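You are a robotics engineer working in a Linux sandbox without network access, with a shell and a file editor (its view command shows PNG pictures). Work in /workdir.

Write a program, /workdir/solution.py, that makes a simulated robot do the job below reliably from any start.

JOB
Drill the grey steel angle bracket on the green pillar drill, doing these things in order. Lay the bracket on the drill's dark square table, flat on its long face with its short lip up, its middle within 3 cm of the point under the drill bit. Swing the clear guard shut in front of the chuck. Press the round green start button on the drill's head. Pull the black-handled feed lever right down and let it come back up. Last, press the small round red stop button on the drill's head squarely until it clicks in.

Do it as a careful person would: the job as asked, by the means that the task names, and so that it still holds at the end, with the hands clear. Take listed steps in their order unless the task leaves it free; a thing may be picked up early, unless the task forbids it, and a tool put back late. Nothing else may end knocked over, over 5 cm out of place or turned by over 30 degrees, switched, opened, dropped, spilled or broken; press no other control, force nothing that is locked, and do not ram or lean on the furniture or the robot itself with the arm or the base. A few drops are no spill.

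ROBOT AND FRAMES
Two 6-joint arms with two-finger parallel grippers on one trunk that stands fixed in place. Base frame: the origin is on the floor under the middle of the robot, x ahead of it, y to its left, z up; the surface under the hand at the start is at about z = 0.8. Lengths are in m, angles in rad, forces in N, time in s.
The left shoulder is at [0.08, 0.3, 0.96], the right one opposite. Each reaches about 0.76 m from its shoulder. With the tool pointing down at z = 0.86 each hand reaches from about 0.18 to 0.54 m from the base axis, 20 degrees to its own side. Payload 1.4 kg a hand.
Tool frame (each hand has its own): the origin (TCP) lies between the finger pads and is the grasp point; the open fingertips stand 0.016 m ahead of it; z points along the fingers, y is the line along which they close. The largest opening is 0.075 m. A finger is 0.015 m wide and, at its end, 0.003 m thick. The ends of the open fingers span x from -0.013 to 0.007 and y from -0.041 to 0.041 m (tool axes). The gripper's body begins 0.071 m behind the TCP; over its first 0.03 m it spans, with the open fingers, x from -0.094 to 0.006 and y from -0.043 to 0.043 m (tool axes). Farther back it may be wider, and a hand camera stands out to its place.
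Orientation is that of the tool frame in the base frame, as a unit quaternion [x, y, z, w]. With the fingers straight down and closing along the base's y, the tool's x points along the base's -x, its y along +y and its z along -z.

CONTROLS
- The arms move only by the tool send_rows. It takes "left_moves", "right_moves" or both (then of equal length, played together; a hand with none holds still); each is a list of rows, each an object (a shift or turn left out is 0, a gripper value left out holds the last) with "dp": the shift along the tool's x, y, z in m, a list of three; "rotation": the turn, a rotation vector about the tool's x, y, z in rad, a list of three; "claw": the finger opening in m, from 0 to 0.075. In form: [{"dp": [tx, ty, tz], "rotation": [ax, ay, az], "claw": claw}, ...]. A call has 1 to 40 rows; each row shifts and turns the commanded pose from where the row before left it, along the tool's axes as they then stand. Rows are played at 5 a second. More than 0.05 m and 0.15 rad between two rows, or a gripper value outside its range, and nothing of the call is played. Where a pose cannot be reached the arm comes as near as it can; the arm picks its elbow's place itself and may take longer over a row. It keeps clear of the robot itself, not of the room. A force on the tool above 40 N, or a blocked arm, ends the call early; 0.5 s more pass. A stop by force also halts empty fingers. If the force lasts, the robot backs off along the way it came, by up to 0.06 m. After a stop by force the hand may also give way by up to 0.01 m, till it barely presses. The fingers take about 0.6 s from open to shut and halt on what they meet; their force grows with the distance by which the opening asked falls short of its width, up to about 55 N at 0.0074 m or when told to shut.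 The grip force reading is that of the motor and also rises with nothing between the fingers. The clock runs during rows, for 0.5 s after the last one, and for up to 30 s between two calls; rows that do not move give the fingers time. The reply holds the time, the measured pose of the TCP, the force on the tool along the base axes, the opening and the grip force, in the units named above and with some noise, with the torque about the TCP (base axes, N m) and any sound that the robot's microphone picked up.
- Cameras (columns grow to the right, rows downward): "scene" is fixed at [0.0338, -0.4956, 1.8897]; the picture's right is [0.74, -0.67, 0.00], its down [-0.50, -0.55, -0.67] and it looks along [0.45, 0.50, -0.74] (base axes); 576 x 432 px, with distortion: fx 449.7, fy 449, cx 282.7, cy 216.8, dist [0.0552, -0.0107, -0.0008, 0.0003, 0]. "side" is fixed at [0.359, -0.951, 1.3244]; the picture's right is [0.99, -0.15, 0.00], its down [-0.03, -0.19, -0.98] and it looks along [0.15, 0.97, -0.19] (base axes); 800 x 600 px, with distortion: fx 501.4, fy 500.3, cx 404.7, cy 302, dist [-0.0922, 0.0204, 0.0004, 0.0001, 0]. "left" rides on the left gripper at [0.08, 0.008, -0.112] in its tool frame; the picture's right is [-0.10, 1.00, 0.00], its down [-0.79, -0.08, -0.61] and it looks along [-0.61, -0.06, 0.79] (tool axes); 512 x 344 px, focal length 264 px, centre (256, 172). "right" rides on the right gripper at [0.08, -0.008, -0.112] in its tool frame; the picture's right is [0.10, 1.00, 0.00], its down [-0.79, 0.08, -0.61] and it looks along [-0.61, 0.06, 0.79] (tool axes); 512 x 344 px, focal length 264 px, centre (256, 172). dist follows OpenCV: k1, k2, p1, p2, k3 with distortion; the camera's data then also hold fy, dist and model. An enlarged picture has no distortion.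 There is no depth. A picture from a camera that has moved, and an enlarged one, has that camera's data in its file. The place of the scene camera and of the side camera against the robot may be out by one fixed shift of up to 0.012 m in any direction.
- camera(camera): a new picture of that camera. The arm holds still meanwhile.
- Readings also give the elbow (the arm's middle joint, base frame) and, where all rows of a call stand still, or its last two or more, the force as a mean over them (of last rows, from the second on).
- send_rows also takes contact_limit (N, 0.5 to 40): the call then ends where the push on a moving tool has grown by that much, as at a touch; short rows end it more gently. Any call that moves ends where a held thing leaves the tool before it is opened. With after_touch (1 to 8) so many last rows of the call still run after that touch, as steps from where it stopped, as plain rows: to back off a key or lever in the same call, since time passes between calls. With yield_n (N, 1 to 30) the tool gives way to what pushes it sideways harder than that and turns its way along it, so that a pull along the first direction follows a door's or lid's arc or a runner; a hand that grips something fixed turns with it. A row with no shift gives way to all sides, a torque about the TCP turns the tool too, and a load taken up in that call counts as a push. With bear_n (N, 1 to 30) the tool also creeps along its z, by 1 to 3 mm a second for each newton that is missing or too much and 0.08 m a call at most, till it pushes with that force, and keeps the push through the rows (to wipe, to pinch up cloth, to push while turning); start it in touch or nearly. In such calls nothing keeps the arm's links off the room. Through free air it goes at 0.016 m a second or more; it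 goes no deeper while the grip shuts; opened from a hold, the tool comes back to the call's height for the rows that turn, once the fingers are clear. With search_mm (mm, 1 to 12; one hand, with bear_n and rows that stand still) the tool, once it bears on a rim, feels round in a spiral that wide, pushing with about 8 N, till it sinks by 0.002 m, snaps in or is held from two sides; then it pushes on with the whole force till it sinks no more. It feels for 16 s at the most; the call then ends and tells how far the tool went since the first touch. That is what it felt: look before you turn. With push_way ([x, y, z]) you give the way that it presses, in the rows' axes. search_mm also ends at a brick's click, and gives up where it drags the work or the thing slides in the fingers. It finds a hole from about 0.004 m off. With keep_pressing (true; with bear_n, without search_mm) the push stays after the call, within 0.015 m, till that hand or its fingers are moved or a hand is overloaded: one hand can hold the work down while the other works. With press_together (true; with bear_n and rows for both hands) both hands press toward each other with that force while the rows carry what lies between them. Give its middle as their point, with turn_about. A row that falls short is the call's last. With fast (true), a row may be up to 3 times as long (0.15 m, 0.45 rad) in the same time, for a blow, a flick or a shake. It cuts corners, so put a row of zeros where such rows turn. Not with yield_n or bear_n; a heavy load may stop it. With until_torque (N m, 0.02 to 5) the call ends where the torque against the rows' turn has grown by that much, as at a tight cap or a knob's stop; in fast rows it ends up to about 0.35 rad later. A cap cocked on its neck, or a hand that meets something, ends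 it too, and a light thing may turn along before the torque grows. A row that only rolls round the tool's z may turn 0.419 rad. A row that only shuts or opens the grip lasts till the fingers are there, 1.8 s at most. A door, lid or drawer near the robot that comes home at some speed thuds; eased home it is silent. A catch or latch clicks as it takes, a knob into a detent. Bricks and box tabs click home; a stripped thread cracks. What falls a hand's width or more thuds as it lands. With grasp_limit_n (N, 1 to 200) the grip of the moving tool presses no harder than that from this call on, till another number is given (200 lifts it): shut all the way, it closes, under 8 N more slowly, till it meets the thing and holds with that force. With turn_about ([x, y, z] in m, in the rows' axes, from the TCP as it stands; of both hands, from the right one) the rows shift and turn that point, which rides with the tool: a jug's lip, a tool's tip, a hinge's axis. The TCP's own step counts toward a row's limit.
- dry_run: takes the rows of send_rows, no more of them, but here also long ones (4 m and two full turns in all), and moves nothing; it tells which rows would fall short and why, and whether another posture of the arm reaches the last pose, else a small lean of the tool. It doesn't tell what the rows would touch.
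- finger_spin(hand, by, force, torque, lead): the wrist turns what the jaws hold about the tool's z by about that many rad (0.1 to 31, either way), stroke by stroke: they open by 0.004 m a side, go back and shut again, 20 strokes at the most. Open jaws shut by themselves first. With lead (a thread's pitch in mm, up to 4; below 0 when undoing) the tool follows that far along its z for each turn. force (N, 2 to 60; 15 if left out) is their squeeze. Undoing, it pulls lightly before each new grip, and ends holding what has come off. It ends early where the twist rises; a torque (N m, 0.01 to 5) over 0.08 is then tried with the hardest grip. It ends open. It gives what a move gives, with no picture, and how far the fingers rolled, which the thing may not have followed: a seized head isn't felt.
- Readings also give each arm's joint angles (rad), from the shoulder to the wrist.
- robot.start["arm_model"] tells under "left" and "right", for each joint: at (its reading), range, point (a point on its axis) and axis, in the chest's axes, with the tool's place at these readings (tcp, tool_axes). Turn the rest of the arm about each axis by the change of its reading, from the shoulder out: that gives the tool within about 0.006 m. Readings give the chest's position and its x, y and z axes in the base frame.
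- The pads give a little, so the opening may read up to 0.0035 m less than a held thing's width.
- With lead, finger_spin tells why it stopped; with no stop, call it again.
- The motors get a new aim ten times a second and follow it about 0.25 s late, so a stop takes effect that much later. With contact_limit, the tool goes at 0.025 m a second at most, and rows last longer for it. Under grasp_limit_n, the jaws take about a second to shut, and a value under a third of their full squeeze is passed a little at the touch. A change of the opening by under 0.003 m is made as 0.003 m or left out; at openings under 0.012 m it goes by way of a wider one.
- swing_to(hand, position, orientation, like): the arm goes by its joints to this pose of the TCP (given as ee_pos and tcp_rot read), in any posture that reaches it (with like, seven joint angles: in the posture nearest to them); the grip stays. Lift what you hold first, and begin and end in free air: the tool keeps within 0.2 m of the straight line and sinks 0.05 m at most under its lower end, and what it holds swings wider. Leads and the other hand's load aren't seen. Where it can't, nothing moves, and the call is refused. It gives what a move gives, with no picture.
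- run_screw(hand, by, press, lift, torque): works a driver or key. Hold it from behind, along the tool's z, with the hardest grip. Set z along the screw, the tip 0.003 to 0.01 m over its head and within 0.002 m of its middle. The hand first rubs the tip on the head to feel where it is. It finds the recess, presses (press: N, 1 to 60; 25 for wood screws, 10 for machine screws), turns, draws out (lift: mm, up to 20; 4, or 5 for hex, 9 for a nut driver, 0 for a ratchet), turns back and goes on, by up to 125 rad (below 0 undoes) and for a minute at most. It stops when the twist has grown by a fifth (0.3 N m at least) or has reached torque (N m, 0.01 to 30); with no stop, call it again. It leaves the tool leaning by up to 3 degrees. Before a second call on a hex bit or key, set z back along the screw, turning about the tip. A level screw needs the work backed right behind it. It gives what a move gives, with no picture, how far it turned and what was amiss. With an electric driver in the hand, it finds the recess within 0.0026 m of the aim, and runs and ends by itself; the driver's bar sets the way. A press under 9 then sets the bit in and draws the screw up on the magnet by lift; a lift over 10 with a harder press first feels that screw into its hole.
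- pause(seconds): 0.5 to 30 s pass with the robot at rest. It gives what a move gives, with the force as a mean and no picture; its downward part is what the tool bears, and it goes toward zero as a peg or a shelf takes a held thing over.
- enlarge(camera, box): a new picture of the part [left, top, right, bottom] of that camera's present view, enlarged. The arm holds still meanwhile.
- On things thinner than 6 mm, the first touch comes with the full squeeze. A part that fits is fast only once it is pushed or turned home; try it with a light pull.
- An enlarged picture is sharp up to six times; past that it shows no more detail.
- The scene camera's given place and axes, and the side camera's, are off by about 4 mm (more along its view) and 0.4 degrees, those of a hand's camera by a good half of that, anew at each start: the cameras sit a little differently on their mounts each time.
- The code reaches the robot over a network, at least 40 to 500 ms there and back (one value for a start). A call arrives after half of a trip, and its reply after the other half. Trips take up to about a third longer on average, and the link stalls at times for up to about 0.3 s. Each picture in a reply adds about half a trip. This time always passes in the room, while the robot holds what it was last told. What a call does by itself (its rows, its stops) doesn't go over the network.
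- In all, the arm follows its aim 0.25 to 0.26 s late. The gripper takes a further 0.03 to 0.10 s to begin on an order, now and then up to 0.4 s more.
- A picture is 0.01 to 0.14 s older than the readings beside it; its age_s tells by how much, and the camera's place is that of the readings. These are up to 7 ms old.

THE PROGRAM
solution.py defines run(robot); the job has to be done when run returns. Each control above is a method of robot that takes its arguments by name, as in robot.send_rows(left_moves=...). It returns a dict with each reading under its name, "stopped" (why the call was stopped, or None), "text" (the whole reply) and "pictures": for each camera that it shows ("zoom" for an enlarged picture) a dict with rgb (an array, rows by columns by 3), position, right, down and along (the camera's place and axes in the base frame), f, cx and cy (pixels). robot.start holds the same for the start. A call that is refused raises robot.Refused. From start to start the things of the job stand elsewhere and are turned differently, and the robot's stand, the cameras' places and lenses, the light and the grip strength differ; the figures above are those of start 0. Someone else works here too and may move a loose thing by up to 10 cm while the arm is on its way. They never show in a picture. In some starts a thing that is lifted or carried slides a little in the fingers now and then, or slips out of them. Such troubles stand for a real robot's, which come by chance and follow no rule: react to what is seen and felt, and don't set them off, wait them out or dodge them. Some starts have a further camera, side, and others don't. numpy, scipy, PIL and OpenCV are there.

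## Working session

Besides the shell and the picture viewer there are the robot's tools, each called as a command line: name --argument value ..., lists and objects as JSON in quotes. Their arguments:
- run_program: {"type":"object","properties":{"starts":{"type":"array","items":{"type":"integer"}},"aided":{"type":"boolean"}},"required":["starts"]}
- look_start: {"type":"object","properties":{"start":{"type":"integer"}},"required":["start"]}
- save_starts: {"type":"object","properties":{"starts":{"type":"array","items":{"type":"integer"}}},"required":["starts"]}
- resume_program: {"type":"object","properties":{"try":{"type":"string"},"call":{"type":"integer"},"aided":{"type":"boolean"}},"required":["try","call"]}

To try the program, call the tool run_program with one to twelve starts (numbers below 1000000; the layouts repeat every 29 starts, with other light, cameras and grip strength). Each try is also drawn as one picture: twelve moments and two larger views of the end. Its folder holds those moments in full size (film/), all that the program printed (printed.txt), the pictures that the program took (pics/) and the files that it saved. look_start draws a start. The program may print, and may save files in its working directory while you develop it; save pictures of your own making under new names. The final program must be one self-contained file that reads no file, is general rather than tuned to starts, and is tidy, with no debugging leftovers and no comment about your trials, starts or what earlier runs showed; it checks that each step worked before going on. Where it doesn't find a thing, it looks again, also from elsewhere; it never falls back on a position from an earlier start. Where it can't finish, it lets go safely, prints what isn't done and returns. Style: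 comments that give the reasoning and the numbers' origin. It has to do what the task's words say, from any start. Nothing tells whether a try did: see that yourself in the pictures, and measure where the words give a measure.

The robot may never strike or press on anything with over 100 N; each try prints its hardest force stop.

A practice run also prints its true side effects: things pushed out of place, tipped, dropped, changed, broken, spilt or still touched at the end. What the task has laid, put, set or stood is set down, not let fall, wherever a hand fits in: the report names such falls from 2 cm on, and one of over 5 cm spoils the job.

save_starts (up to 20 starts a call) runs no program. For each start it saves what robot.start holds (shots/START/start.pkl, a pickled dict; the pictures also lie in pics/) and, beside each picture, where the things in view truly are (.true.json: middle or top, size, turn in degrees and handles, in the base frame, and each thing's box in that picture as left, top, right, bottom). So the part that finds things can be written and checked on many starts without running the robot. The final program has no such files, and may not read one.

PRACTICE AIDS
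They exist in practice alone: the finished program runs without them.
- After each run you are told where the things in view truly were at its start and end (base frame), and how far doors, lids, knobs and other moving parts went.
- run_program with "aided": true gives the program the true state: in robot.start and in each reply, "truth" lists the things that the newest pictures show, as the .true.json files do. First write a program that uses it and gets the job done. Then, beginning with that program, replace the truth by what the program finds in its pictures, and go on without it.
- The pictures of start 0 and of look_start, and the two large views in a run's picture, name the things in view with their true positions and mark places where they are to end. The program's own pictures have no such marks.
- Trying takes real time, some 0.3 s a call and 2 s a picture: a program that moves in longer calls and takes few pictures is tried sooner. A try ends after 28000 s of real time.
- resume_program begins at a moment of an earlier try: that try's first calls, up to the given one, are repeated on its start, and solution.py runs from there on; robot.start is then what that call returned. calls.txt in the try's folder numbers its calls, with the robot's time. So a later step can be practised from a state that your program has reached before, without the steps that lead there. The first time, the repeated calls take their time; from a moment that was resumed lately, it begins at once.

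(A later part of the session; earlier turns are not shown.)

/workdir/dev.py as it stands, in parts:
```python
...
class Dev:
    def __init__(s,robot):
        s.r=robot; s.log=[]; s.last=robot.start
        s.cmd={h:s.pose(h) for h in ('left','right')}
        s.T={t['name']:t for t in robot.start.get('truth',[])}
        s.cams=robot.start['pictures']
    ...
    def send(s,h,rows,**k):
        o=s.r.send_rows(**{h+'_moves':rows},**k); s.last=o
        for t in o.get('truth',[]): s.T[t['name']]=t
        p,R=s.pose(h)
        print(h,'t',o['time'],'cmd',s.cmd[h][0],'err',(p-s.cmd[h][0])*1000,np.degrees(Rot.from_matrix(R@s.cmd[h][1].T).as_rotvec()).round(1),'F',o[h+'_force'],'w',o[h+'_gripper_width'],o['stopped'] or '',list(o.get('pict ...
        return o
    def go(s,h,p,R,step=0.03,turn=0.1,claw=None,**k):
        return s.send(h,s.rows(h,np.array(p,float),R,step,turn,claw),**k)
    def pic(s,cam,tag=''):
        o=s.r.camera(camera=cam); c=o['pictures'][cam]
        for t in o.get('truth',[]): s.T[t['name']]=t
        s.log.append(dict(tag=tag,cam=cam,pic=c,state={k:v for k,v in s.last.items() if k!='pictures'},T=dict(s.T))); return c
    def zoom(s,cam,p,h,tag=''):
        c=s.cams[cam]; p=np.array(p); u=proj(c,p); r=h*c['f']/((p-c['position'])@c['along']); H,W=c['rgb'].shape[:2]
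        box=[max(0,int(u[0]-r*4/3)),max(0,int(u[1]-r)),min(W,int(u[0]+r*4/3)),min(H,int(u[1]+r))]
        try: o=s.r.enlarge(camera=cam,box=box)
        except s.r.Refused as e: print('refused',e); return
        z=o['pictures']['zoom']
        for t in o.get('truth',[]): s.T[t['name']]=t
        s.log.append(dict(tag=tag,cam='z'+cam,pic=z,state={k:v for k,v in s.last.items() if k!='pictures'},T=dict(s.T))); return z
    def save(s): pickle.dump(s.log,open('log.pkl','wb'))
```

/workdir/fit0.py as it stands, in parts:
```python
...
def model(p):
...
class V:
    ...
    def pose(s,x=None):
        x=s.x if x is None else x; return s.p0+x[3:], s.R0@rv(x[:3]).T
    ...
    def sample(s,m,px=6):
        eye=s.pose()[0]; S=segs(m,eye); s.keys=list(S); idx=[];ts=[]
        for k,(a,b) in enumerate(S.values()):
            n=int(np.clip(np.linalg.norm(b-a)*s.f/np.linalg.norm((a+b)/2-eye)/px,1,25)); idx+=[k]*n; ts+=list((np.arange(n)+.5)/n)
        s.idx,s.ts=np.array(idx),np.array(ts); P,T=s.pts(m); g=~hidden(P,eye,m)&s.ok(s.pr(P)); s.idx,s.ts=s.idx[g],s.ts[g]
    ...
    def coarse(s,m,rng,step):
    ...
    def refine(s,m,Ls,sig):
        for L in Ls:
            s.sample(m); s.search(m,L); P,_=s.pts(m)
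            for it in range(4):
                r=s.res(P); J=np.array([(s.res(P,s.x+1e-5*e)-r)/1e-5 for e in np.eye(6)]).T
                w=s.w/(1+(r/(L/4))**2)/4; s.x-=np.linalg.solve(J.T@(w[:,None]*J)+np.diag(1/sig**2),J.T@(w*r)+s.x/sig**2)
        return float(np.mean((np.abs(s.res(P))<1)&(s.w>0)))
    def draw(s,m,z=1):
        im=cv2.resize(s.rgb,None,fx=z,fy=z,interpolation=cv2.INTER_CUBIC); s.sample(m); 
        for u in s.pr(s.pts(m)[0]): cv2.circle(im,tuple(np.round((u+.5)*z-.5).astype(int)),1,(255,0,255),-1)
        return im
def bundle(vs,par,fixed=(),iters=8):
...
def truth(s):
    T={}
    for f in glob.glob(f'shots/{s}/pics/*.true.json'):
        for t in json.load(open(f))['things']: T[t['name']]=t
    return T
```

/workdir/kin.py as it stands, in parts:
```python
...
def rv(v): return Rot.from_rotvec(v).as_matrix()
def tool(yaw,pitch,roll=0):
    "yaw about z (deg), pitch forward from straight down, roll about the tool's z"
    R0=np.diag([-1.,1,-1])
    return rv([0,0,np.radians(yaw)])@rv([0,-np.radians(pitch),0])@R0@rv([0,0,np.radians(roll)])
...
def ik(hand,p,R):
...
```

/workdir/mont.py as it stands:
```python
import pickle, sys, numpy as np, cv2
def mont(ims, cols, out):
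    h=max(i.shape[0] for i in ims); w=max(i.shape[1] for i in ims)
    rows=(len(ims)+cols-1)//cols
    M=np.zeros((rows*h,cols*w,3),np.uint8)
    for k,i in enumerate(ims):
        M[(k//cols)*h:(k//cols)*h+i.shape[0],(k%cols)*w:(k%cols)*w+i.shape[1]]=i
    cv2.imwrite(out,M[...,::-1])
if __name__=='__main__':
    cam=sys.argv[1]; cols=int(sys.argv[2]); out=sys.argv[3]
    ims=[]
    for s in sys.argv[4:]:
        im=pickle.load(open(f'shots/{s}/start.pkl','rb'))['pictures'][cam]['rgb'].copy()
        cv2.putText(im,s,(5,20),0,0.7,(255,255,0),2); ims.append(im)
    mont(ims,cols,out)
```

View /workdir/v/a.png

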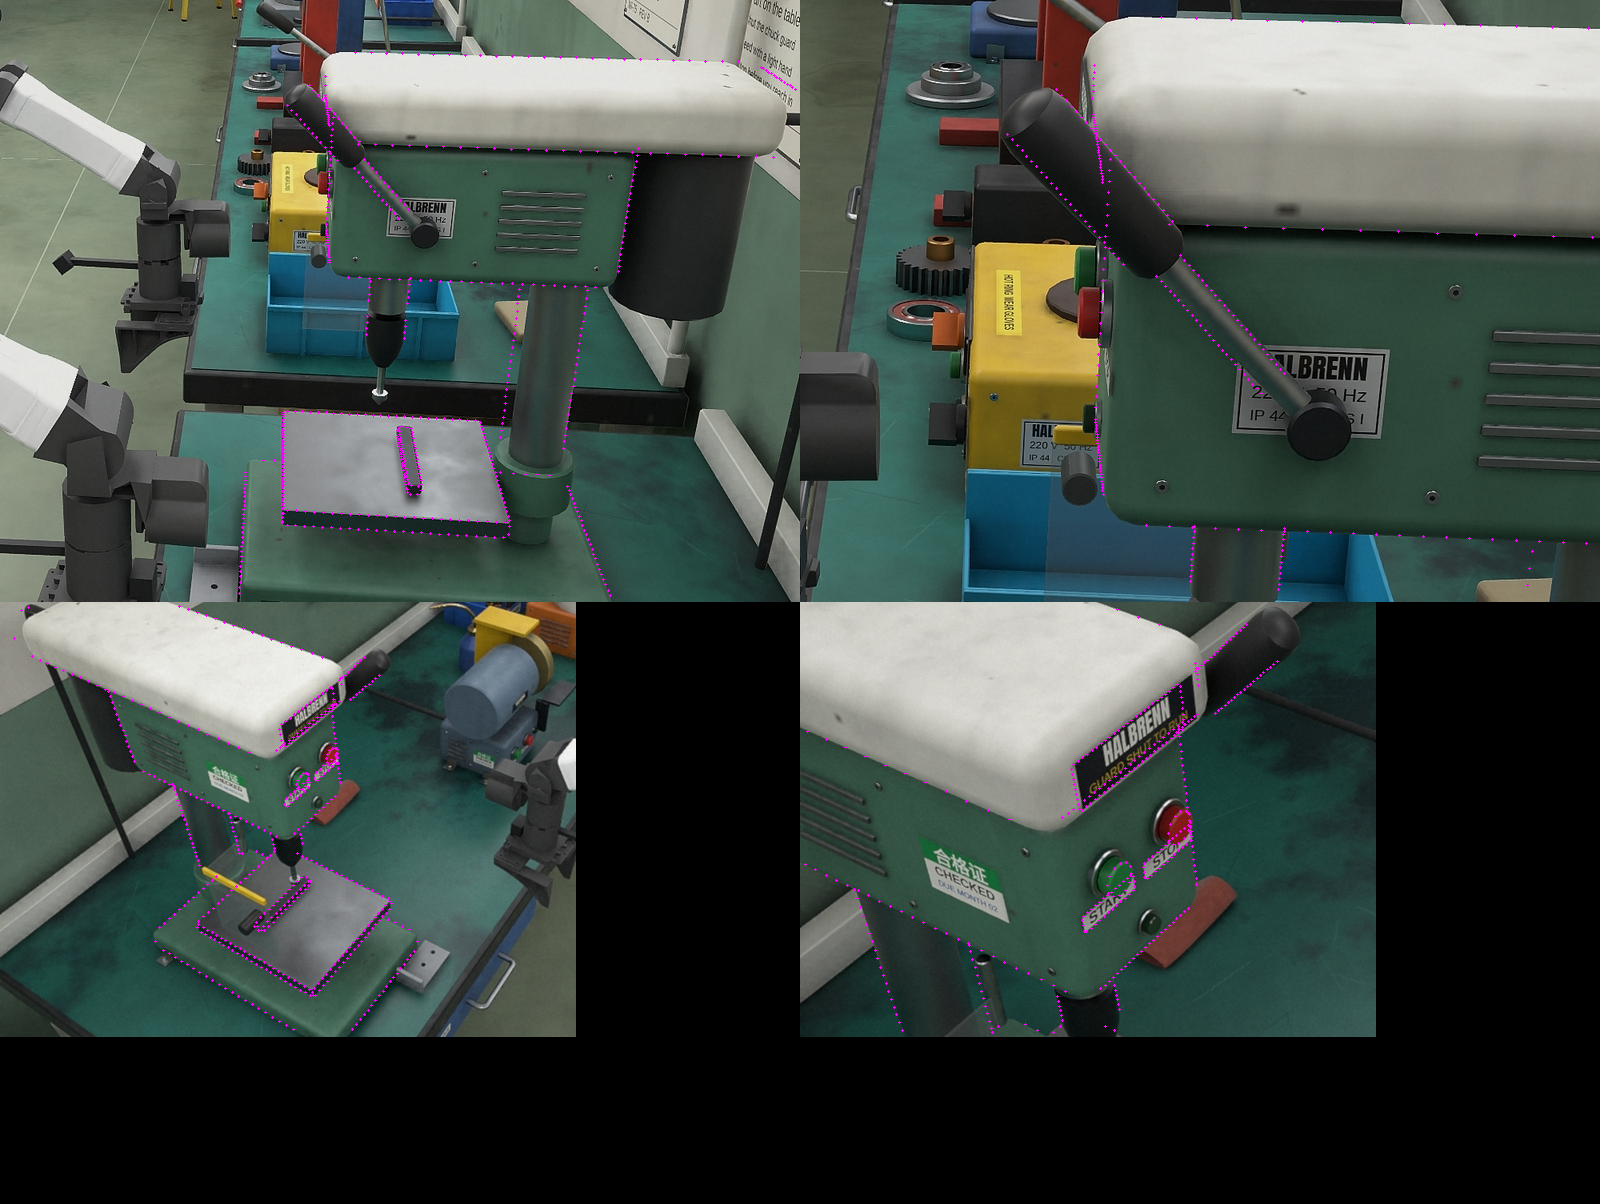

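```bash
cd /workdir; cat > t.py <<'E'
from fit0 import *
from mont import mont
par=pickle.load(open('par.pkl','rb')); par.update(colx=.179,colr=.031,ly=.051,levy=-.094,leva=47.5,cx1=.34,hx0=-.066)
m=model(par); vs=[]
for i,c in enumerate(pickle.load(open('runs/004_start2/zooms.pkl','rb'))):
    if i%4!=3: vs.append(V(c,np.array([.7,0,.92])))
for s in (0,1,3,4,5,10,12,14,20,21,24,28,30,37):
    d=pickle.load(open(f'shots/{s}/start.pkl','rb')); D=np.array(truth(s)['drill table']['top'])
    for k in('scene','side'): vs.append(V(d['pictures'][k],D))
for v in vs:
    v.sample(m); v.coarse(m,.025,1.5/v.f if v.f<1000 else .0015); v.refine(m,[6,4,3],np.array([.007]*3+[.008]*3))
par=bundle(vs,par,fixed=('ex','levy'),iters=6); print({k:round(float(v),4) for k,v in par.items()}); m=model(par)
pickle.dump(par,open('par.pkl','wb'))
E
python3 t.py
cat > herr.py <<'E'
from fit0 import *
from mont import mont
import sys
m=model(pickle.load(open('par.pkl','rb'))); ims=[]
for run in sys.argv[1:]:
  print(run)
  for l in pickle.load(open(f'runs/{run}/log.pkl','rb')):
    if l['cam'] not in('left','right'): continue
    h=l['cam']; D=np.array(l['T']['drill table']['top']); v=V(l['pic'],D,h); v.sample(m); v.coarse(m,.14,.007)
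    q=v.refine(m,[8,8,6,4,3,2,2],np.array([.08]*3+[.015]*3)); p,R=v.pose()
    dR=R.T@v.R0; tcp=np.array(l['state'][h+'_ee_pos'])-D; tt=p+dR@(tcp-v.p0); Rt=Rot.from_quat(l['state'][h+'_tcp_rot']).as_matrix(); w=np.degrees(Rot.from_matrix(dR).as_rotvec())
    print(h[0],'q%.2f n%3d'%(q,len(v.ts)),'rot',w.round(1),'tool',(Rt.T@w).round(1),'cam',(1000*(p-v.p0)).round(0),'tcp',(1000*(tt-tcp)).round(0),np.round(l['state'][h+'_joint angles'],2)[[0,1,3,4,5,6]]); ims.append(v.draw(m))
mont(ims,3,'v/a.png')
E
python3 herr.py 005_start4
```

```text
{'tx0': -0.0996, 'tx1': 0.1282, 'ty': 0.0996, 'tz': -0.0182, 'fx0': 0.0299, 'fx1': 0.0443, 'fy': 0.0588, 'fz': 0.0109, 'bx0': -0.1412, 'bx1': 0.2408, 'by': 0.1212, 'bz': -0.0773, 'br': 0.0131, 'hx0': -0.0652, 'hx1': 0.2099, 'hy': 0.0603, 'hz0': 0.241, 'hr': 0.0151, 'cx0': -0.0761, 'cx1': 0.3363, 'cy': 0.0774, 'cz0': 0.3806, 'cz1': 0.4409, 'cr': 0.0246, 'colx': 0.17, 'colr': 0.0279, 'qr': 0.0199, 'chr': 0.0196, 'ly': 0.0462, 'lz0': 0.3919, 'lz1': 0.4214, 'sy0': 0.0046, 'sy1': 0.0516, 'sz0': 0.3005, 'sz1': 0.3126, 'butx': -0.0774, 'butr': 0.0111, 'levy': -0.094, 'leva': 47.1788, 'levr': 0.0133, 'lev0': 0.1102, 'lev1': 0.1851, 'rodr': 0.0071, 'ex': -0.25}
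005_start4
r q0.98 n130 rot [ 0.9 -1.5 -1.5] tool [ 0.1 -1.7  1.5] cam [-2.  4.  1.] tcp [2. 3. 4.] [ 0.26  0.41  1.09  1.4   1.55 -0.08]
r q0.94 n216 rot [ 1.5 -0.6 -1.1] tool [-0.5 -1.1  1.6] cam [-1.  4.  5.] tcp [0. 4. 8.] [0.58 0.35 1.2  1.08 1.68 0.19]
r q0.90 n267 rot [ 2.  -0.4 -0.8] tool [-0.7 -0.8  2. ] cam [-3.  5.  8.] tcp [-3.  3. 10.] [0.75 0.19 1.57 0.6  1.99 0.38]
r q0.89 n257 rot [ 2.3 -0.4 -0.6] tool [-0.6 -0.8  2.2] cam [-4.  5.  8.] tcp [-4.  3. 10.] [0.83 0.3  1.77 0.13 2.12 0.38]
r q0.68 n196 rot [ 3.   1.  -0.3] tool [-0.7  1.   2.9] cam [-2.  4. 16.] tcp [-2.  2. 14.] [0.92 0.34 0.84 0.93 2.41 0.42]
r q0.64 n182 rot [2.5 0.1 0.1] tool [-0.3  0.1  2.4] cam [-11.   6.  11.] tcp [-10.   3.  11.] [0.84 0.46 0.84 0.41 2.4  0.1 ]
r q0.67 n184 rot [ 2.7 -1.4  0.1] tool [-0.3 -1.5  2.7] cam [-10.   6.   5.] tcp [-11.   3.   8.] [0.84 0.46 0.84 0.41 2.41 0.1 ]
```

View /workdir/v/a.png

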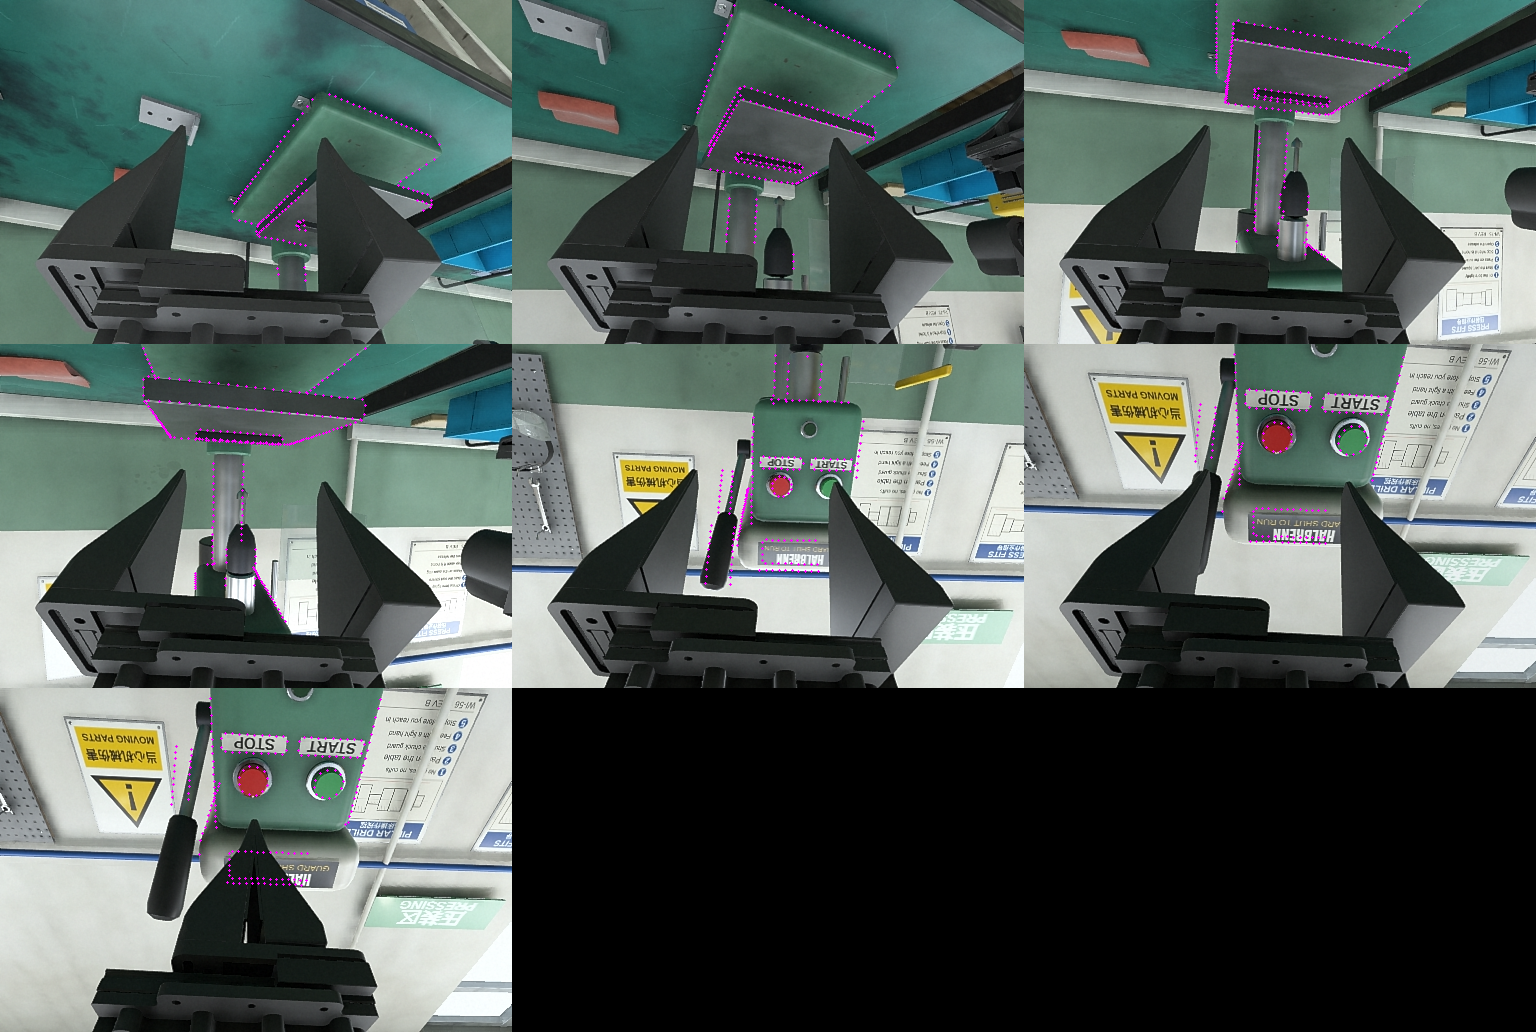

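```bash
cd /workdir; cat >> dev.py <<'E'
import fit0
MODEL=fit0.model(pickle.load(open('/workdir/par.pkl','rb')))
def calib(d,h,tag=''):
    "returns f(p_drill,R)->(p,R) to command"
    c=d.pic(h,tag); D=np.array(d.T['drill table']['top']); v=fit0.V(c,D,h); v.sample(MODEL); v.coarse(MODEL,.12,.009)
    q=v.refine(MODEL,[8,8,6,4,3,2,2],np.array([.08]*3+[.015]*3)); p,R=v.pose(); dR=R.T@v.R0
    tcp=d.pose(h)[0]-D; e=p+dR@(tcp-v.p0)-tcp
    print('calib',round(q,2),np.degrees(Rot.from_matrix(dR).as_rotvec()).round(1),(e*1000).round())
    return lambda P,R:(D+np.array(P)-e,dR.T@R)
def extra(o):
    return [l for l in o['text'].split('\n') if not l.startswith(('left_','right_','chest','time','left joints','right joints'))]
E
cat > solution.py <<'E'
import sys; sys.path.insert(0,'/workdir')
from dev import *
def run(robot):
    d=Dev(robot); D=np.array(d.T['drill table']['top'])
    park={'left':(np.array([.33,.42,1.1]),tool(0,60)),'right':(np.array([.33,-.42,1.1]),tool(0,60))}
    for h in park: d.go(h,*park[h])
    h='left'; d.go(h,D+[-.2,.2,.13],tool(-35,65)); C=calib(d,h)
    def gp(a,along=.06,out=.07):
        a=np.radians(a); v=rv([0,0,-a])@np.array([-out,-along,0]); return np.array([.025,.056,.13])+v
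    R=tool(-40,80); tip=R@[0,0,.016]
    d.go(h,*C(gp(90,out=.11)-tip,R),claw=0.)
    for a in range(90,-11,-10):
        o=d.go(h,*C(gp(a)-tip,R),step=.01); print(a,extra(o)); 
        if a%30==0 or a<10: d.zoom('scene',D+[0,0,.15],.17); print('guard',d.T['chuck guard']['now'])
    d.go(h,*C(gp(0,out=.16)-tip,R)); d.pic(h); d.zoom('scene',D+[0,0,.15],.17);print('guard',d.T['chuck guard']['now'])
    def press(h,y):
        R=tool(0,88); tip=R@[-.003,0,.016]
        d.go(h,D+[-.19,y,.33],R,claw=0.); C=calib(d,h); d.go(h,*C(np.array([-.1,y,.33])-tip,R)); C=calib(d,h)
        d.go(h,*C(np.array([-.087,y,.33])-tip,R))
        for x in np.arange(-.081,-.06,.003):
            o=d.go(h,*C(np.array([x,y,.33])-tip,R)); d.zoom('side',D+[-.08,0,.32],.06); print(x,extra(o),[d.T[f'pillar drill {b} button']['now'] for b in('start','stop')])
        o=d.go(h,D+[-.19,y,.33],R); print(extra(o)); d.pic(h); d.zoom('scene',D+[-.08,0,.32],.1)
    press(h,.028); d.go(h,*park[h])
    h='right'; R=tool(10,95)
    def lp(a,r=.17): a=np.radians(47-a); return np.array([.02-r*np.cos(a),-.097,.3+r*np.sin(a)])
    d.go(h,D+[-.22,-.1,.33],tool(10,80),claw=.06); C=calib(d,h)
    d.go(h,*C(lp(0)-R[:,2]*.06,R)); d.pic(h); d.go(h,*C(lp(0),R)); d.pic(h)
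    o=d.send(h,[{'claw':0.},{}],grasp_limit_n=20); print(o['right_grip_force'])
    for a in list(range(10,111,10))+[80,50,20,0]:
        o=d.go(h,*C(lp(a),R),step=.015); d.zoom('side',D+[-.05,-.05,.25],.25); print(a,extra(o),d.T['drill feed lever']['now'],o['right_torque'])
        if o['stopped']: break
    d.send(h,[{'claw':.06},{}]); d.go(h,*C(lp(0)-R[:,2]*.08,R))
    press(h,-.028)
    d.save()
E
```

```text
(no output)
```

run_program --starts '[6]' --aided true

```text
start 6: the program crashed; ended at 81 s after 78 calls; force stops 0; side effects: none; picture: runs/006_start6/film.png
truly, at the start (base frame, m): engine bracket middle [0.569, -0.295, 0.815], turned 90.0 degrees; drill table top [0.65, -0.05, 0.92], turned -90.0 degrees; chuck guard middle [0.633, 0.067, 1.076], turned to 90.0 degrees (shut 0.0, open 100.0); pillar drill start button middle [0.576, -0.022, 1.25], slid to -0.0 (shut 0.0, open 0.004); drill feed lever middle [0.591, -0.139, 1.305], turned to -0.0 degrees (shut 0.0, open 100.0); pillar drill stop button middle [0.576, -0.078, 1.25], slid to -0.0 (shut 0.0, open 0.004); wire wheel start button middle [0.581, -0.66, 0.86], slid to -0.0 (shut 0.0, open 0.004); wire wheel stop button middle [0.581, -0.715, 0.86], slid to -0.0 (shut 0.0, open 0.004); pressed parts bin middle [0.67, 0.52, 0.84], turned -90.0 degrees; eccentric shaft middle [0.474, -0.97, 0.842], turned 90.0 degrees
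truly, at the end (base frame, m): engine bracket middle [0.569, -0.295, 0.815], turned 90.0 degrees; drill table top [0.65, -0.05, 0.92], turned -90.0 degrees; chuck guard middle [0.614, -0.036, 1.076], turned to -0.0 degrees (shut 0.0, open 100.0); pillar drill start button middle [0.576, -0.022, 1.25], slid to -0.0 (shut 0.0, open 0.004); drill feed lever middle [0.591, -0.139, 1.305], turned to -0.0 degrees (shut 0.0, open 100.0); pillar drill stop button middle [0.576, -0.078, 1.25], slid to -0.0 (shut 0.0, open 0.004); drill quill middle [0.65, -0.05, 1.143], slid to -0.0 (shut 0.0, open 0.08); drill chuck middle [0.65, -0.05, 1.069], turned to 143417.7 degrees (shut 0.0, open 360.0)
truly, parts that move: chuck guard turns from 0 (shut) to 100 (open) degrees: 90 at the start, -0 to 90 on the way, -0 at the end; pillar drill start button slides from 0 (shut) to 4 (open) mm: -0 at the start, -0 to 4 on the way, -0 at the end; drill feed lever turns from 0 (shut) to 100 (open) degrees: -0 at the start, -0 to 41.5 on the way, -0 at the end; pillar drill stop button slides from 0 (shut) to 4 (open) mm: -0 at the start, -0 to -0 on the way, -0 at the end; wire wheel start button slides from 0 (shut) to 4 (open) mm: -0 at the start, -0 to -0 on the way, -0 at the end; wire wheel stop button slides from 0 (shut) to 4 (open) mm: -0 at the start, -0 to -0 on the way, -0 at the end; drill chuck turns from 0 (shut) to 360 (open) degrees: 0 at the start, 0 to 143418 on the way, 143418 at the end; drill quill slides from 0 (shut) to 80 (open) mm: -0 at the start, -0 to 33.2 on the way, -0 at the end
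, 7.2] w 0.0305  [] []
60 [] 38.2 [-0.39, -0.24, -0.48]
right t 70.6 cmd [ 0.5169 -0.151   1.1509] err [-11.6619   1.7144  79.5391] [  2.9 -13.3   0.6] F [-5.5, 2.8, 8.3] w 0.0308  [] []
70 [] 41.2 [-0.39, -0.16, -0.73]
right t 72.5 cmd [ 0.5308 -0.151   1.1247] err [-21.3738   3.5144  98.5035] [  5.5 -15.7   0.6] F [-19.8, -1.1, 5.6] w 0.0311  [] []
80 [] 41.4 [0.0, 0.12, -0.71]
right t 74.9 cmd [ 0.549  -0.151   1.1013] err [-33.4176   3.1144 147.7546] [  7.4 -25.1   0.9] F [-1.6, 0.7, 2.3] w 0.0316 stopped in row 2 (right hand): the arm was blocked (hand on something outside); the commanded pose is now the measured one [] []
90 ['stops so far: 1', 'stopped in row 2 (right hand): the arm was blocked (hand on something outside); the commanded pose is now the measured one'] 35.9 [-0.06, 0.15, -0.47]
right t 76.5 cmd [ 0.549  -0.151   1.1013] err [-32.0176   4.0144 142.2546] [  7.4 -23.7   1.1] F [-2.1, 0.3, -0.4] w 0.0594  [] []
right t 79.0 cmd [ 0.4789 -0.1649  1.3346] err [-107.4232  -20.3466   83.7572] [  7.3 -22.1   1.7] F [0.0, -0.8, -4.9] w 0.0594  [] []
right t 81.0 cmd [ 0.46  -0.078  1.25 ] err [-80.6 -15.2  98.8] [  7.4 -22.5   1. ] F [-1.2, -0.4, -1.6] w 0.0356  [] []
Traceback (most recent call last):
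  File "solution.py", line 33, in run
    press(h,-.028)
    ~~~~~^^^^^^^^^
  File "solution.py", line 18, in press
    d.go(h,D+[-.19,y,.33],R,claw=0.); C=calib(d,h); d.go(h,*C(np.array([-.1,y,.33])-tip,R)); C=calib(d,h)
                                        ~~~~~^^^^^
  File "/workdir/dev.py", line 49, in calib
    q=v.refine(MODEL,[8,8,6,4,3,2,2],np.array([.08]*3+[.015]*3)); p,R=v.pose(); dR=R.T@v.R0
  File "/workdir/fit0.py", line 96, in refine
    s.sample(m); s.search(m,L); P,_=s.pts(m)
                 ~~~~~~~~^^^^^
  File "/workdir/fit0.py", line 75, in search
    g=(u[:,None]+k[None,:,None]*n[:,None]+o*t[:,None]).astype(np.float32); pf=pf+cv2.remap(s.im,g[...,0],g[...,1],cv2.INTER_LINEAR,borderMode=cv2.BORDER_REPLICATE)/3
                                                                                 ~~~~~~~~~^^^^^^^^^^^^^^^^^^^^^^^^^^^^^^^^^^^^^^^^^^^^^^^^^^^^^^^^^^^^^^^^^^^^^^^^^
cv2.error: OpenCV(4.12.0) /io/opencv/modules/imgproc/src/imgwarp.cpp:1703: error: (-215:Assertion failed) !_map1.empty() in function 'remap'
```

```bash
cd /workdir; sed -e 's/cmd \[[^]]*\] //' -e 's/ \[\] \[\]$//' runs/006_start6/printed.txt | cut -c1-210 | head -90; ls runs/006_start6/pics | grep png | tr '\n' ' '
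```

```text
left t 2.9 err [ 0.5  0.  -2.9] [-0.1  0.5  0.2] F [2.5, 1.1, 4.8] w 0.075 
right t 5.8 err [-0.1 -2.7  0.4] [-0.3  0.5 -0.2] F [-0.1, -2.4, 3.7] w 0.075 
left t 8.5 err [-4.1  2.  -3.9] [ 0.3  0.5 -0. ] F [-3.8, 1.4, -1.9] w 0.075 
calib 0.79 [-0.1  1.2 -0. ] [0. 0. 1.]
left t 11.5 err [-4.3369 -1.6428 -2.1782] [0.3 0.3 0.3] F [-6.7, 0.1, -0.1] w 0.0 
left t 13.0 err [-3.5369  6.9572 -4.2782] [0.4 0.8 0.5] F [-4.9, 2.4, -1.0] w 0.0 
90 []
guard 82.8
left t 14.4 err [ 1.7069  2.4396 -6.1782] [0.4 0.8 0. ] F [5.0, 0.3, 0.6] w 0.0 
80 []
left t 15.6 err [ 2.7861  2.4999 -6.9782] [ 0.3  0.8 -0. ] F [4.8, -0.4, 1.5] w 0.0 
70 []
left t 16.6 err [ 2.5246  3.3354 -7.0782] [0.5 0.9 0.4] F [6.6, -0.6, 0.2] w 0.0 
60 []
guard 60.2
left t 18.0 err [ 0.5209  3.4014 -7.3782] [0.6 0.9 0.3] F [1.4, 0.7, -0.2] w 0.0 
50 []
left t 19.1 err [-2.8465  4.9247 -4.7782] [0.6 0.8 0.1] F [-7.6, 5.0, -2.0] w 0.0 
40 []
left t 20.2 err [-3.8151  3.8187 -3.9782] [ 0.5  0.7 -0.2] F [-5.1, 3.9, -1.1] w 0.0 
30 []
guard 33.2
left t 21.6 err [-4.0372  1.8974 -4.0782] [ 0.4  0.8 -0.6] F [-5.3, 4.5, -1.1] w 0.0 
20 []
left t 22.7 err [-4.7815  1.0903 -3.6782] [ 0.3  0.6 -0.8] F [-7.4, 3.3, -2.2] w 0.0 
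10 []
left t 23.9 err [-3.0369  0.7572 -0.6782] [ 0.1  0.2 -0.5] F [-6.2, 4.0, -2.0] w 0.0  [] ['heard: click']
0 ['heard: click']
guard -0.0
left t 25.2 err [-13.8192  10.0011  -0.4782] [ 1.7  3.5 -0.7] F [-21.0, 14.2, 0.6] w 0.0 
-10 []
guard -0.0
left t 27.1 err [-0.1369  2.2572 -2.6782] [ 0.4  0.4 -0.2] F [6.1, -2.6, 0.0] w 0.0 
guard -0.0
left t 30.2 err [-1.1  1.2  0.3] [-0.1 -0.1 -0.1] F [-4.5, 8.1, -7.5] w 0.0 
calib 0.62 [0.5 1.1 0.2] [-2. -4. -1.]
left t 32.4 err [-3.2657  0.9233  2.627 ] [-0.3 -0.2  0. ] F [-3.7, 2.9, -3.9] w 0.0 
calib 0.69 [0.4 0.9 0.1] [-1. -4. -3.]
left t 34.2 err [-2.7344  0.4147  2.4196] [-0.3 -0.4  0. ] F [-7.3, 6.4, -6.3] w 0.0 
left t 35.0 err [-2.6344  1.3147  3.4196] [-0.4 -0.4 -0.1] F [-4.8, 2.7, -2.9] w 0.0 
-0.081 [] [-0.0, -0.0]
left t 36.3 err [-3.3344  0.5147  2.7196] [-0.3 -0.4  0. ] F [-6.1, 4.4, -5.9] w 0.0 
-0.078 [] [-0.0, -0.0]
left t 37.5 err [-3.6344  0.4147  3.3196] [-0.3 -0.4 -0.1] F [-8.2, 7.5, -9.1] w 0.0 
-0.075 [] [0.0004, -0.0]
left t 38.7 err [-4.6344  0.3147  3.2196] [-0.2 -0.3  0. ] F [-9.5, 7.0, -8.2] w 0.0  [] ['heard: click']
-0.072 ['heard: click'] [0.0025, -0.0]
left t 40.1 err [-6.4344  0.4147  3.4196] [-0.1 -0.1  0.1] F [-6.8, 4.8, -5.1] w 0.0 
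-0.06899999999999999 [] [0.0038, -0.0]
left t 41.2 err [-9.0344  0.4147  3.4196] [0.4 0.4 0.1] F [-10.1, 5.4, -6.3] w 0.0 
-0.06599999999999999 [] [0.004, -0.0]
left t 42.4 err [-11.5344   0.6147   3.4196] [0.7 0.7 0.1] F [-11.9, 5.8, -7.4] w 0.0 
-0.06299999999999999 [] [0.004, -0.0]
left t 43.6 err [-14.3344   0.6147   3.4196] [0.9 0.9 0.2] F [-12.9, 7.1, -6.5] w 0.0 
-0.059999999999999984 [] [0.004, -0.0]
left t 45.4 err [ 3.8  0.2 -3.3] [ 0.3  0.4 -0.3] F [4.8, -5.4, 5.6] w 0.0 
[]
left t 50.1 err [-0.3 -0.1 -2.8] [-0.2  0.1  0.3] F [-1.0, -3.8, -5.2] w 0.0 
right t 53.0 err [-0.3  1.  -4.5] [-0.2  0.7  0.2] F [-2.6, -2.5, -4.7] w 0.0599 
calib 0.62 [ 0.5 -1.2 -1.2] [-3.  4.  3.]
right t 55.4 err [-0.0444  0.8937 -1.1859] [-0.1  0.7 -0.2] F [-4.0, -0.5, -6.1] w 0.0599 
right t 56.9 err [-2.008   0.4144  2.9847] [ 0.1 -0.2 -0.3] F [-6.4, -1.4, -8.0] w 0.0599 
right t 60.5 err [-0.308   0.9144  1.0847] [ 0.1 -0.2 -0.1] F [-2.5, -0.9, -0.3] w 0.0291 
16.5
right t 61.6 err [ 6.1203  2.6144 10.7063] [-0.1 -2.8  0.4] F [8.7, 2.0, 7.0] w 0.0294 
10 [] 6.0 [-0.06, -0.05, 0.2]
right t 63.0 err [ 6.7233  2.7144 15.6365] [-0.5 -3.4  0.4] F [9.7, 2.2, 7.4] w 0.0294 
20 [] 14.5 [-0.3, -0.07, 0.14]
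right t 64.4 err [ 6.424   2.5144 22.1116] [-0.2 -4.8  0.6] F [10.1, 3.4, 7.3] w 0.0297 
30 [] 22.2 [-0.37, -0.13, -0.17]
right t 65.8 err [ 4.4851  2.7144 30.7971] [ 0.1 -6.4  0.6] F [11.6, 3.2, 6.8] w 0.0302 
40 [] 29.3 [-0.45, -0.27, -0.29]
right t 67.7 err [ 2.0193  2.5144 44.112 ] [ 0.8 -8.9  0.6] F [8.3, 2.7, 5.6] w 0.0305 
50 [] 34.6 [-0.47, -0.31, -0.28]
right t 69.1 err [-2.6049  1.2144 61.4565] [  2.  -11.1   0.4] F [4.0, 3.5, 7.2] w 0.0305 
60 [] 38.2 [-0.39, -0.24, -0.48]
right t 70.6 err [-11.6619   1.7144  79.5391] [  2.9 -13.3   0.6] F [-5.5, 2.8, 8.3] w 0.0308 
70 [] 41.2 [-0.39, -0.16, -0.73]
right t 72.5 err [-21.3738   3.5144  98.5035] [  5.5 -15.7   0.6] F [-19.8, -1.1, 5.6] w 0.0311 
80 [] 41.4 [0.0, 0.12, -0.71]
right t 74.9 err [-33.4176   3.1144 147.7546] [  7.4 -25.1   0.9] F [-1.6, 0.7, 2.3] w 0.0316 stopped in row 2 (right hand): the arm was blocked (hand on something outside); the commanded pose is now the measur
90 ['stops so far: 1', 'stopped in row 2 (right hand): the arm was blocked (hand on something outside); the commanded pose is now the measured one'] 35.9 [-0.06, 0.15, -0.47]
right t 76.5 err [-32.0176   4.0144 142.2546] [  7.4 -23.7   1.1] F [-2.1, 0.3, -0.4] w 0.0594 
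right t 79.0 err [-107.4232  -20.3466   83.7572] [  7.3 -22.1   1.7] F [0.0, -0.8, -4.9] w 0.0594 
right t 81.0 err [-80.6 -15.2  98.8] [  7.4 -22.5   1. ] F [-1.2, -0.4, -1.6] w 0.0356 
Traceback (most recent call last):
000_left.png 000_right.png 000_scene.png 000_side.png 005_left.png 009_zoom.png 014_zoom.png 018_zoom.png 023_zoom.png 025_zoom.png 027_left.png 028_zoom.png 031_left.png 033_left.png 036_zoom.png 039_zoom.png 041_zoom.png 043_zoom.png 045_zoom.png 048_zoom.png 050_zoom.png 052_zoom.png 055_left.png 056_zoom.png 060_right.png 062_right.png 064_right.png 068_zoom.png 070_zoom.png 072_zoom.png 075_zoom.png 077_zoom.png 079_zoom.png 081_zoom.png 084_zoom.png 086_zoom.png 091_right.png 
```

```bash
cd /workdir; cat > pm.py <<'E'
import sys, cv2, glob
from mont import mont
run=sys.argv[1]; cols=int(sys.argv[2]); w=int(sys.argv[3]); ims=[]
for n in sys.argv[4:]:
    for f in sorted(glob.glob(f'runs/{run}/pics/{int(n):03d}_*.png') if n.isdigit() else glob.glob(f'runs/{run}/{n}')):
        im=cv2.imread(f)[...,::-1]; s=w/im.shape[1]; im=cv2.resize(im,None,fx=s,fy=s,interpolation=cv2.INTER_AREA if s<1 else cv2.INTER_CUBIC); cv2.putText(im,f.split('/')[-1][:-4],(5,16),0,0.5,(255,255,0),1); ims.append(im)
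mont(ims,cols,'v/a.png')
E
python3 pm.py 006_start6 3 512 18 27 28 55 56 64 68 75 84
```

```text
(no output)
```

View /workdir/v/a.png

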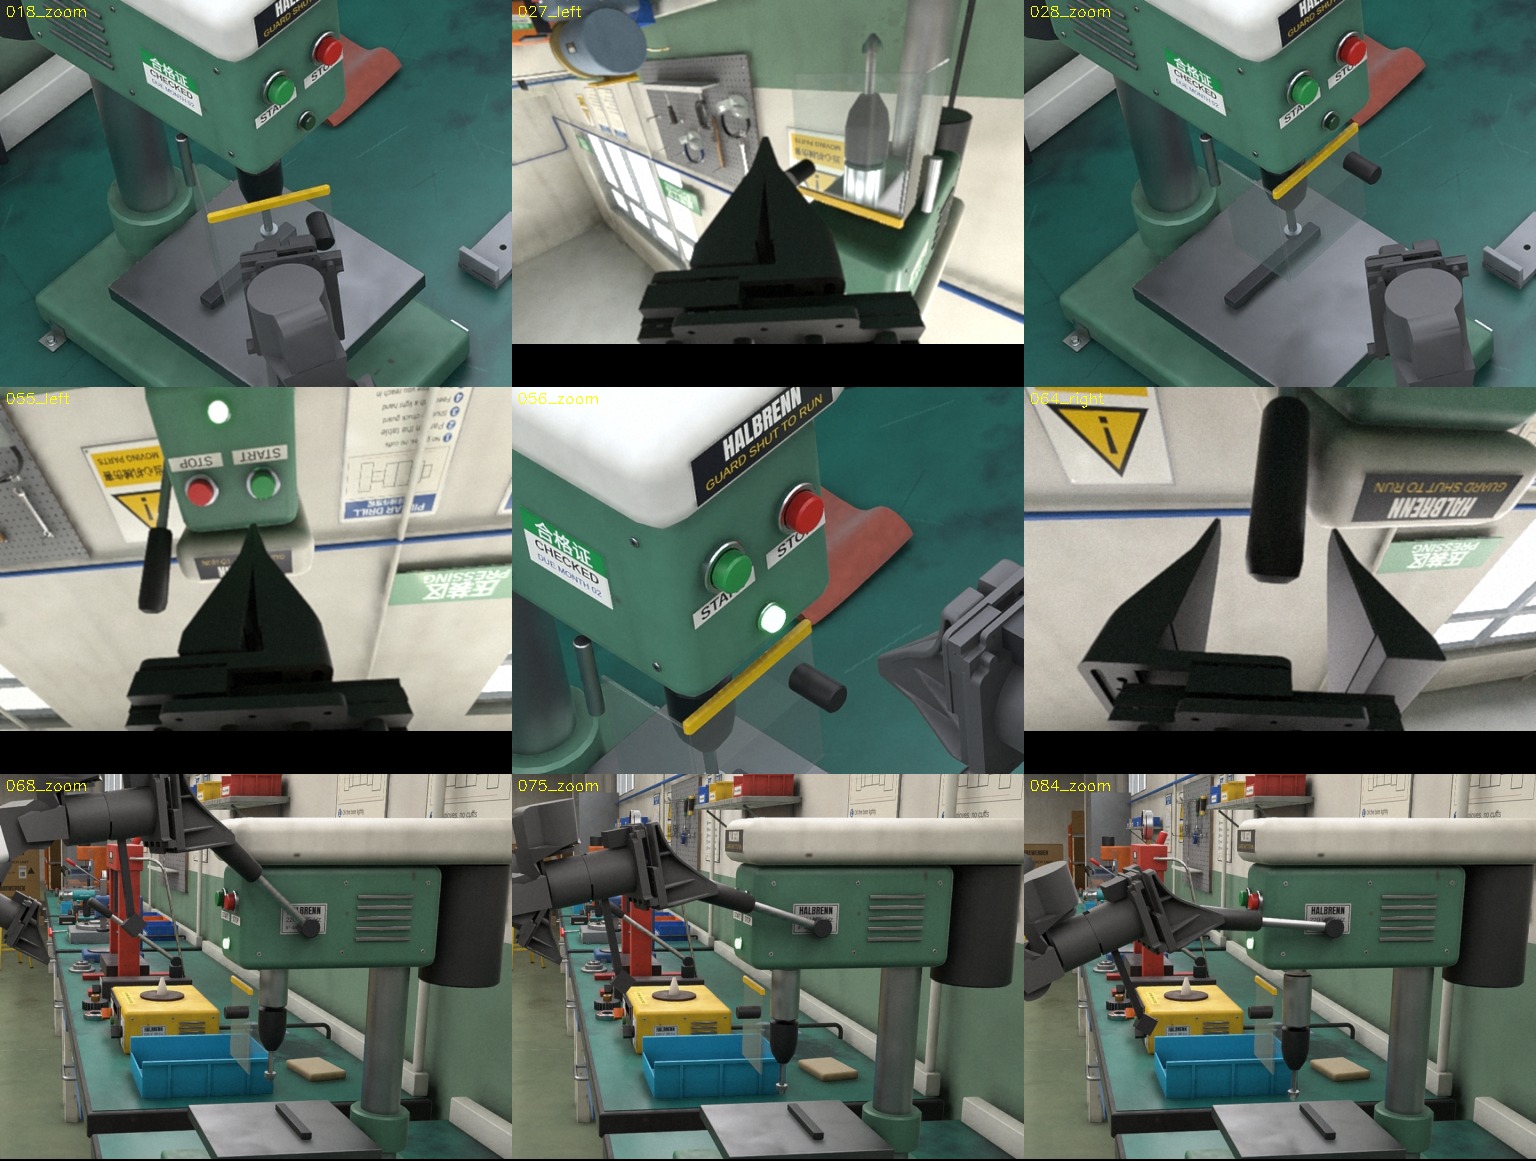

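```bash
cd /workdir; python3 - <<'E'
s=open('dev.py').read()
s=s.replace("        p,R=s.pose(h)\n        print(h,'t',o['time'],'cmd',s.cmd[h][0],'err',(p-s.cmd[h][0])*1000,","        p,R=s.pose(h); s.moves.append((h,s.cmd[h],{k:v for k,v in o.items() if k!='pictures'})); s.save()\n        print(h[0],o['time'],'err',((p-s.cmd[h][0])*1000).round(),")
s=s.replace("list(o.get('pictures',{})), [l for l in o['text'].split('\\n') if 'sound' in l or 'heard' in l])","[l for l in extra(o) if not l.startswith('stop')] or '')\n        if o['stopped']: s.cmd[h]=(p,R)")
s=s.replace("s.r=robot; s.log=[];","s.r=robot; s.log=[]; s.moves=[];")
s=s.replace("def save(s): pickle.dump(s.log,open('log.pkl','wb'))","def save(s,all=False):\n        pickle.dump(s.moves,open('moves.pkl','wb'))\n        if all: pickle.dump(s.log,open('log.pkl','wb'))")
s+='''
def jac(hand,q):
    "axes and points of the six joints, TCP, for ik's angle convention"
    sy=0.3 if hand=='left' else -0.3
    R=rv([0,0,q[0]]); o=np.array([.06,sy,.96]); ax=[np.array([0,0,1.])]; pt=[o]
    for off,a,ang in (((.02,0,0),(0,1,0),q[1]),((0,0,.264),(0,1,0),q[2]),((-.06,0,.245),(0,1,0),q[3]),((0,0,.074),(-1,0,0),q[4]),((0,0,0),(0,0,1),q[5])):
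        o=o+R@off; ax.append(R@a); pt.append(o); R=R@rv(np.array(a)*ang)
    p=o+R@[.044,0,.1663]
    return np.array([np.r_[np.cross(a,p-x),a] for a,x in zip(ax,pt)]).T,p,R
KP=np.array([80,80,80,10,10,10.])
def loaded(h,p,R,F,M=(0,0,0)):
    "command that makes the tool, standing at p,R, push with F, M"
    q=ik(h,p,R)[0]; J=jac(h,q)[0]; return jac(h,q+J.T@np.r_[F,M]/KP)[1:]
'''
open('dev.py','w').write(s)
E
cat > solution.py <<'E'
import sys; sys.path.insert(0,'/workdir')
from dev import *
def run(robot):
    d=Dev(robot)
    try: go(d)
    finally: d.save(True)
def go(d):
    D=np.array(d.T['drill table']['top']); h='right'
    def br(tag=''):
        d.zoom('side',d.T['engine bracket']['centre'],.12,tag); b=d.T['engine bracket']; print('  bracket',np.array(b['centre'])-D,b['yaw'],b['tilt']); return np.array(b['centre'])-D
    d.go('left',[.33,.42,1.1],tool(0,60))
    d.go(h,D+[-.25,-.25,.08],tool(20,25)); calib(d,h); B=br()
    R=tool(15,42); tip=R@[.003,0,.016]
    d.go(h,D+B+[-.02,0,.05],R); C=calib(d,h); B=br()
    P=B+[0,0,-.007]-tip
    d.go(h,*C(P+[0,0,.012],R),claw=0.); d.pic(h); br()
    p,R=C(P,R)
    d.go(h,p,R); 
    for F in (3,6,9):
        d.go(h,*loaded(h,p,R,[0,0,-F]),step=.01)
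    br('press')
    for k in range(1,5):
        u=np.array([-.6,-.8,0]); d.go(h,*loaded(h,p+u*.015*k,R,np.array([0,0,-9])+u*5),step=.008); br('drag')
    d.go(h,p+u*.06+[-.02,0,.05],tool(0,48),claw=.05); C=calib(d,h); B=br()
    yaw=d.T['engine bracket']['yaw']-90; R=tool(yaw,48); G=B+rv([0,0,np.radians(yaw)])@[-.004,.041,.011]
    d.go(h,*C(G+[0,0,.025],R)); d.pic(h); br()
    d.go(h,*C(G,R),step=.01); d.pic(h); br('at')
    d.send(h,[{'claw':0.},{}]); d.pic(h); br('shut')
    d.go(h,*C(G+[0,0,.04],R),step=.015); d.pic(h); br('up')
    d.go(h,D+[-.16,-.19,.06],R); d.pic(h); br()
    R=tool(10,48)
    d.go(h,*loaded(h,D+[-.13,.02,.07],R,[0,0,3])); C=calib(d,h); br('front')
    d.go(h,*loaded(h,*C([-.07,.02,.045],R),[0,0,3])); d.pic(h); br()
    d.go(h,*C([-.07,.02,.024],R),step=.008); d.pic(h); br('down')
    d.send(h,[{'claw':.02},{}]); br('open')
    R=tool(10,75)
    d.go(h,*C([-.07,.02,.024],R)); d.pic(h); br('pitched')
    d.send(h,[{'claw':0.},{}]); 
    d.go(h,*C([-.018,.03,.026],R),step=.012); d.pic(h); br('slid')
    d.send(h,[{'claw':.035},{}]); d.go(h,*C([-.09,.02,.06],R)); d.go(h,D+[-.2,-.08,.12],tool(10,50),claw=.075); d.pic(h); br('end')
E
```

```text
(no output)
```

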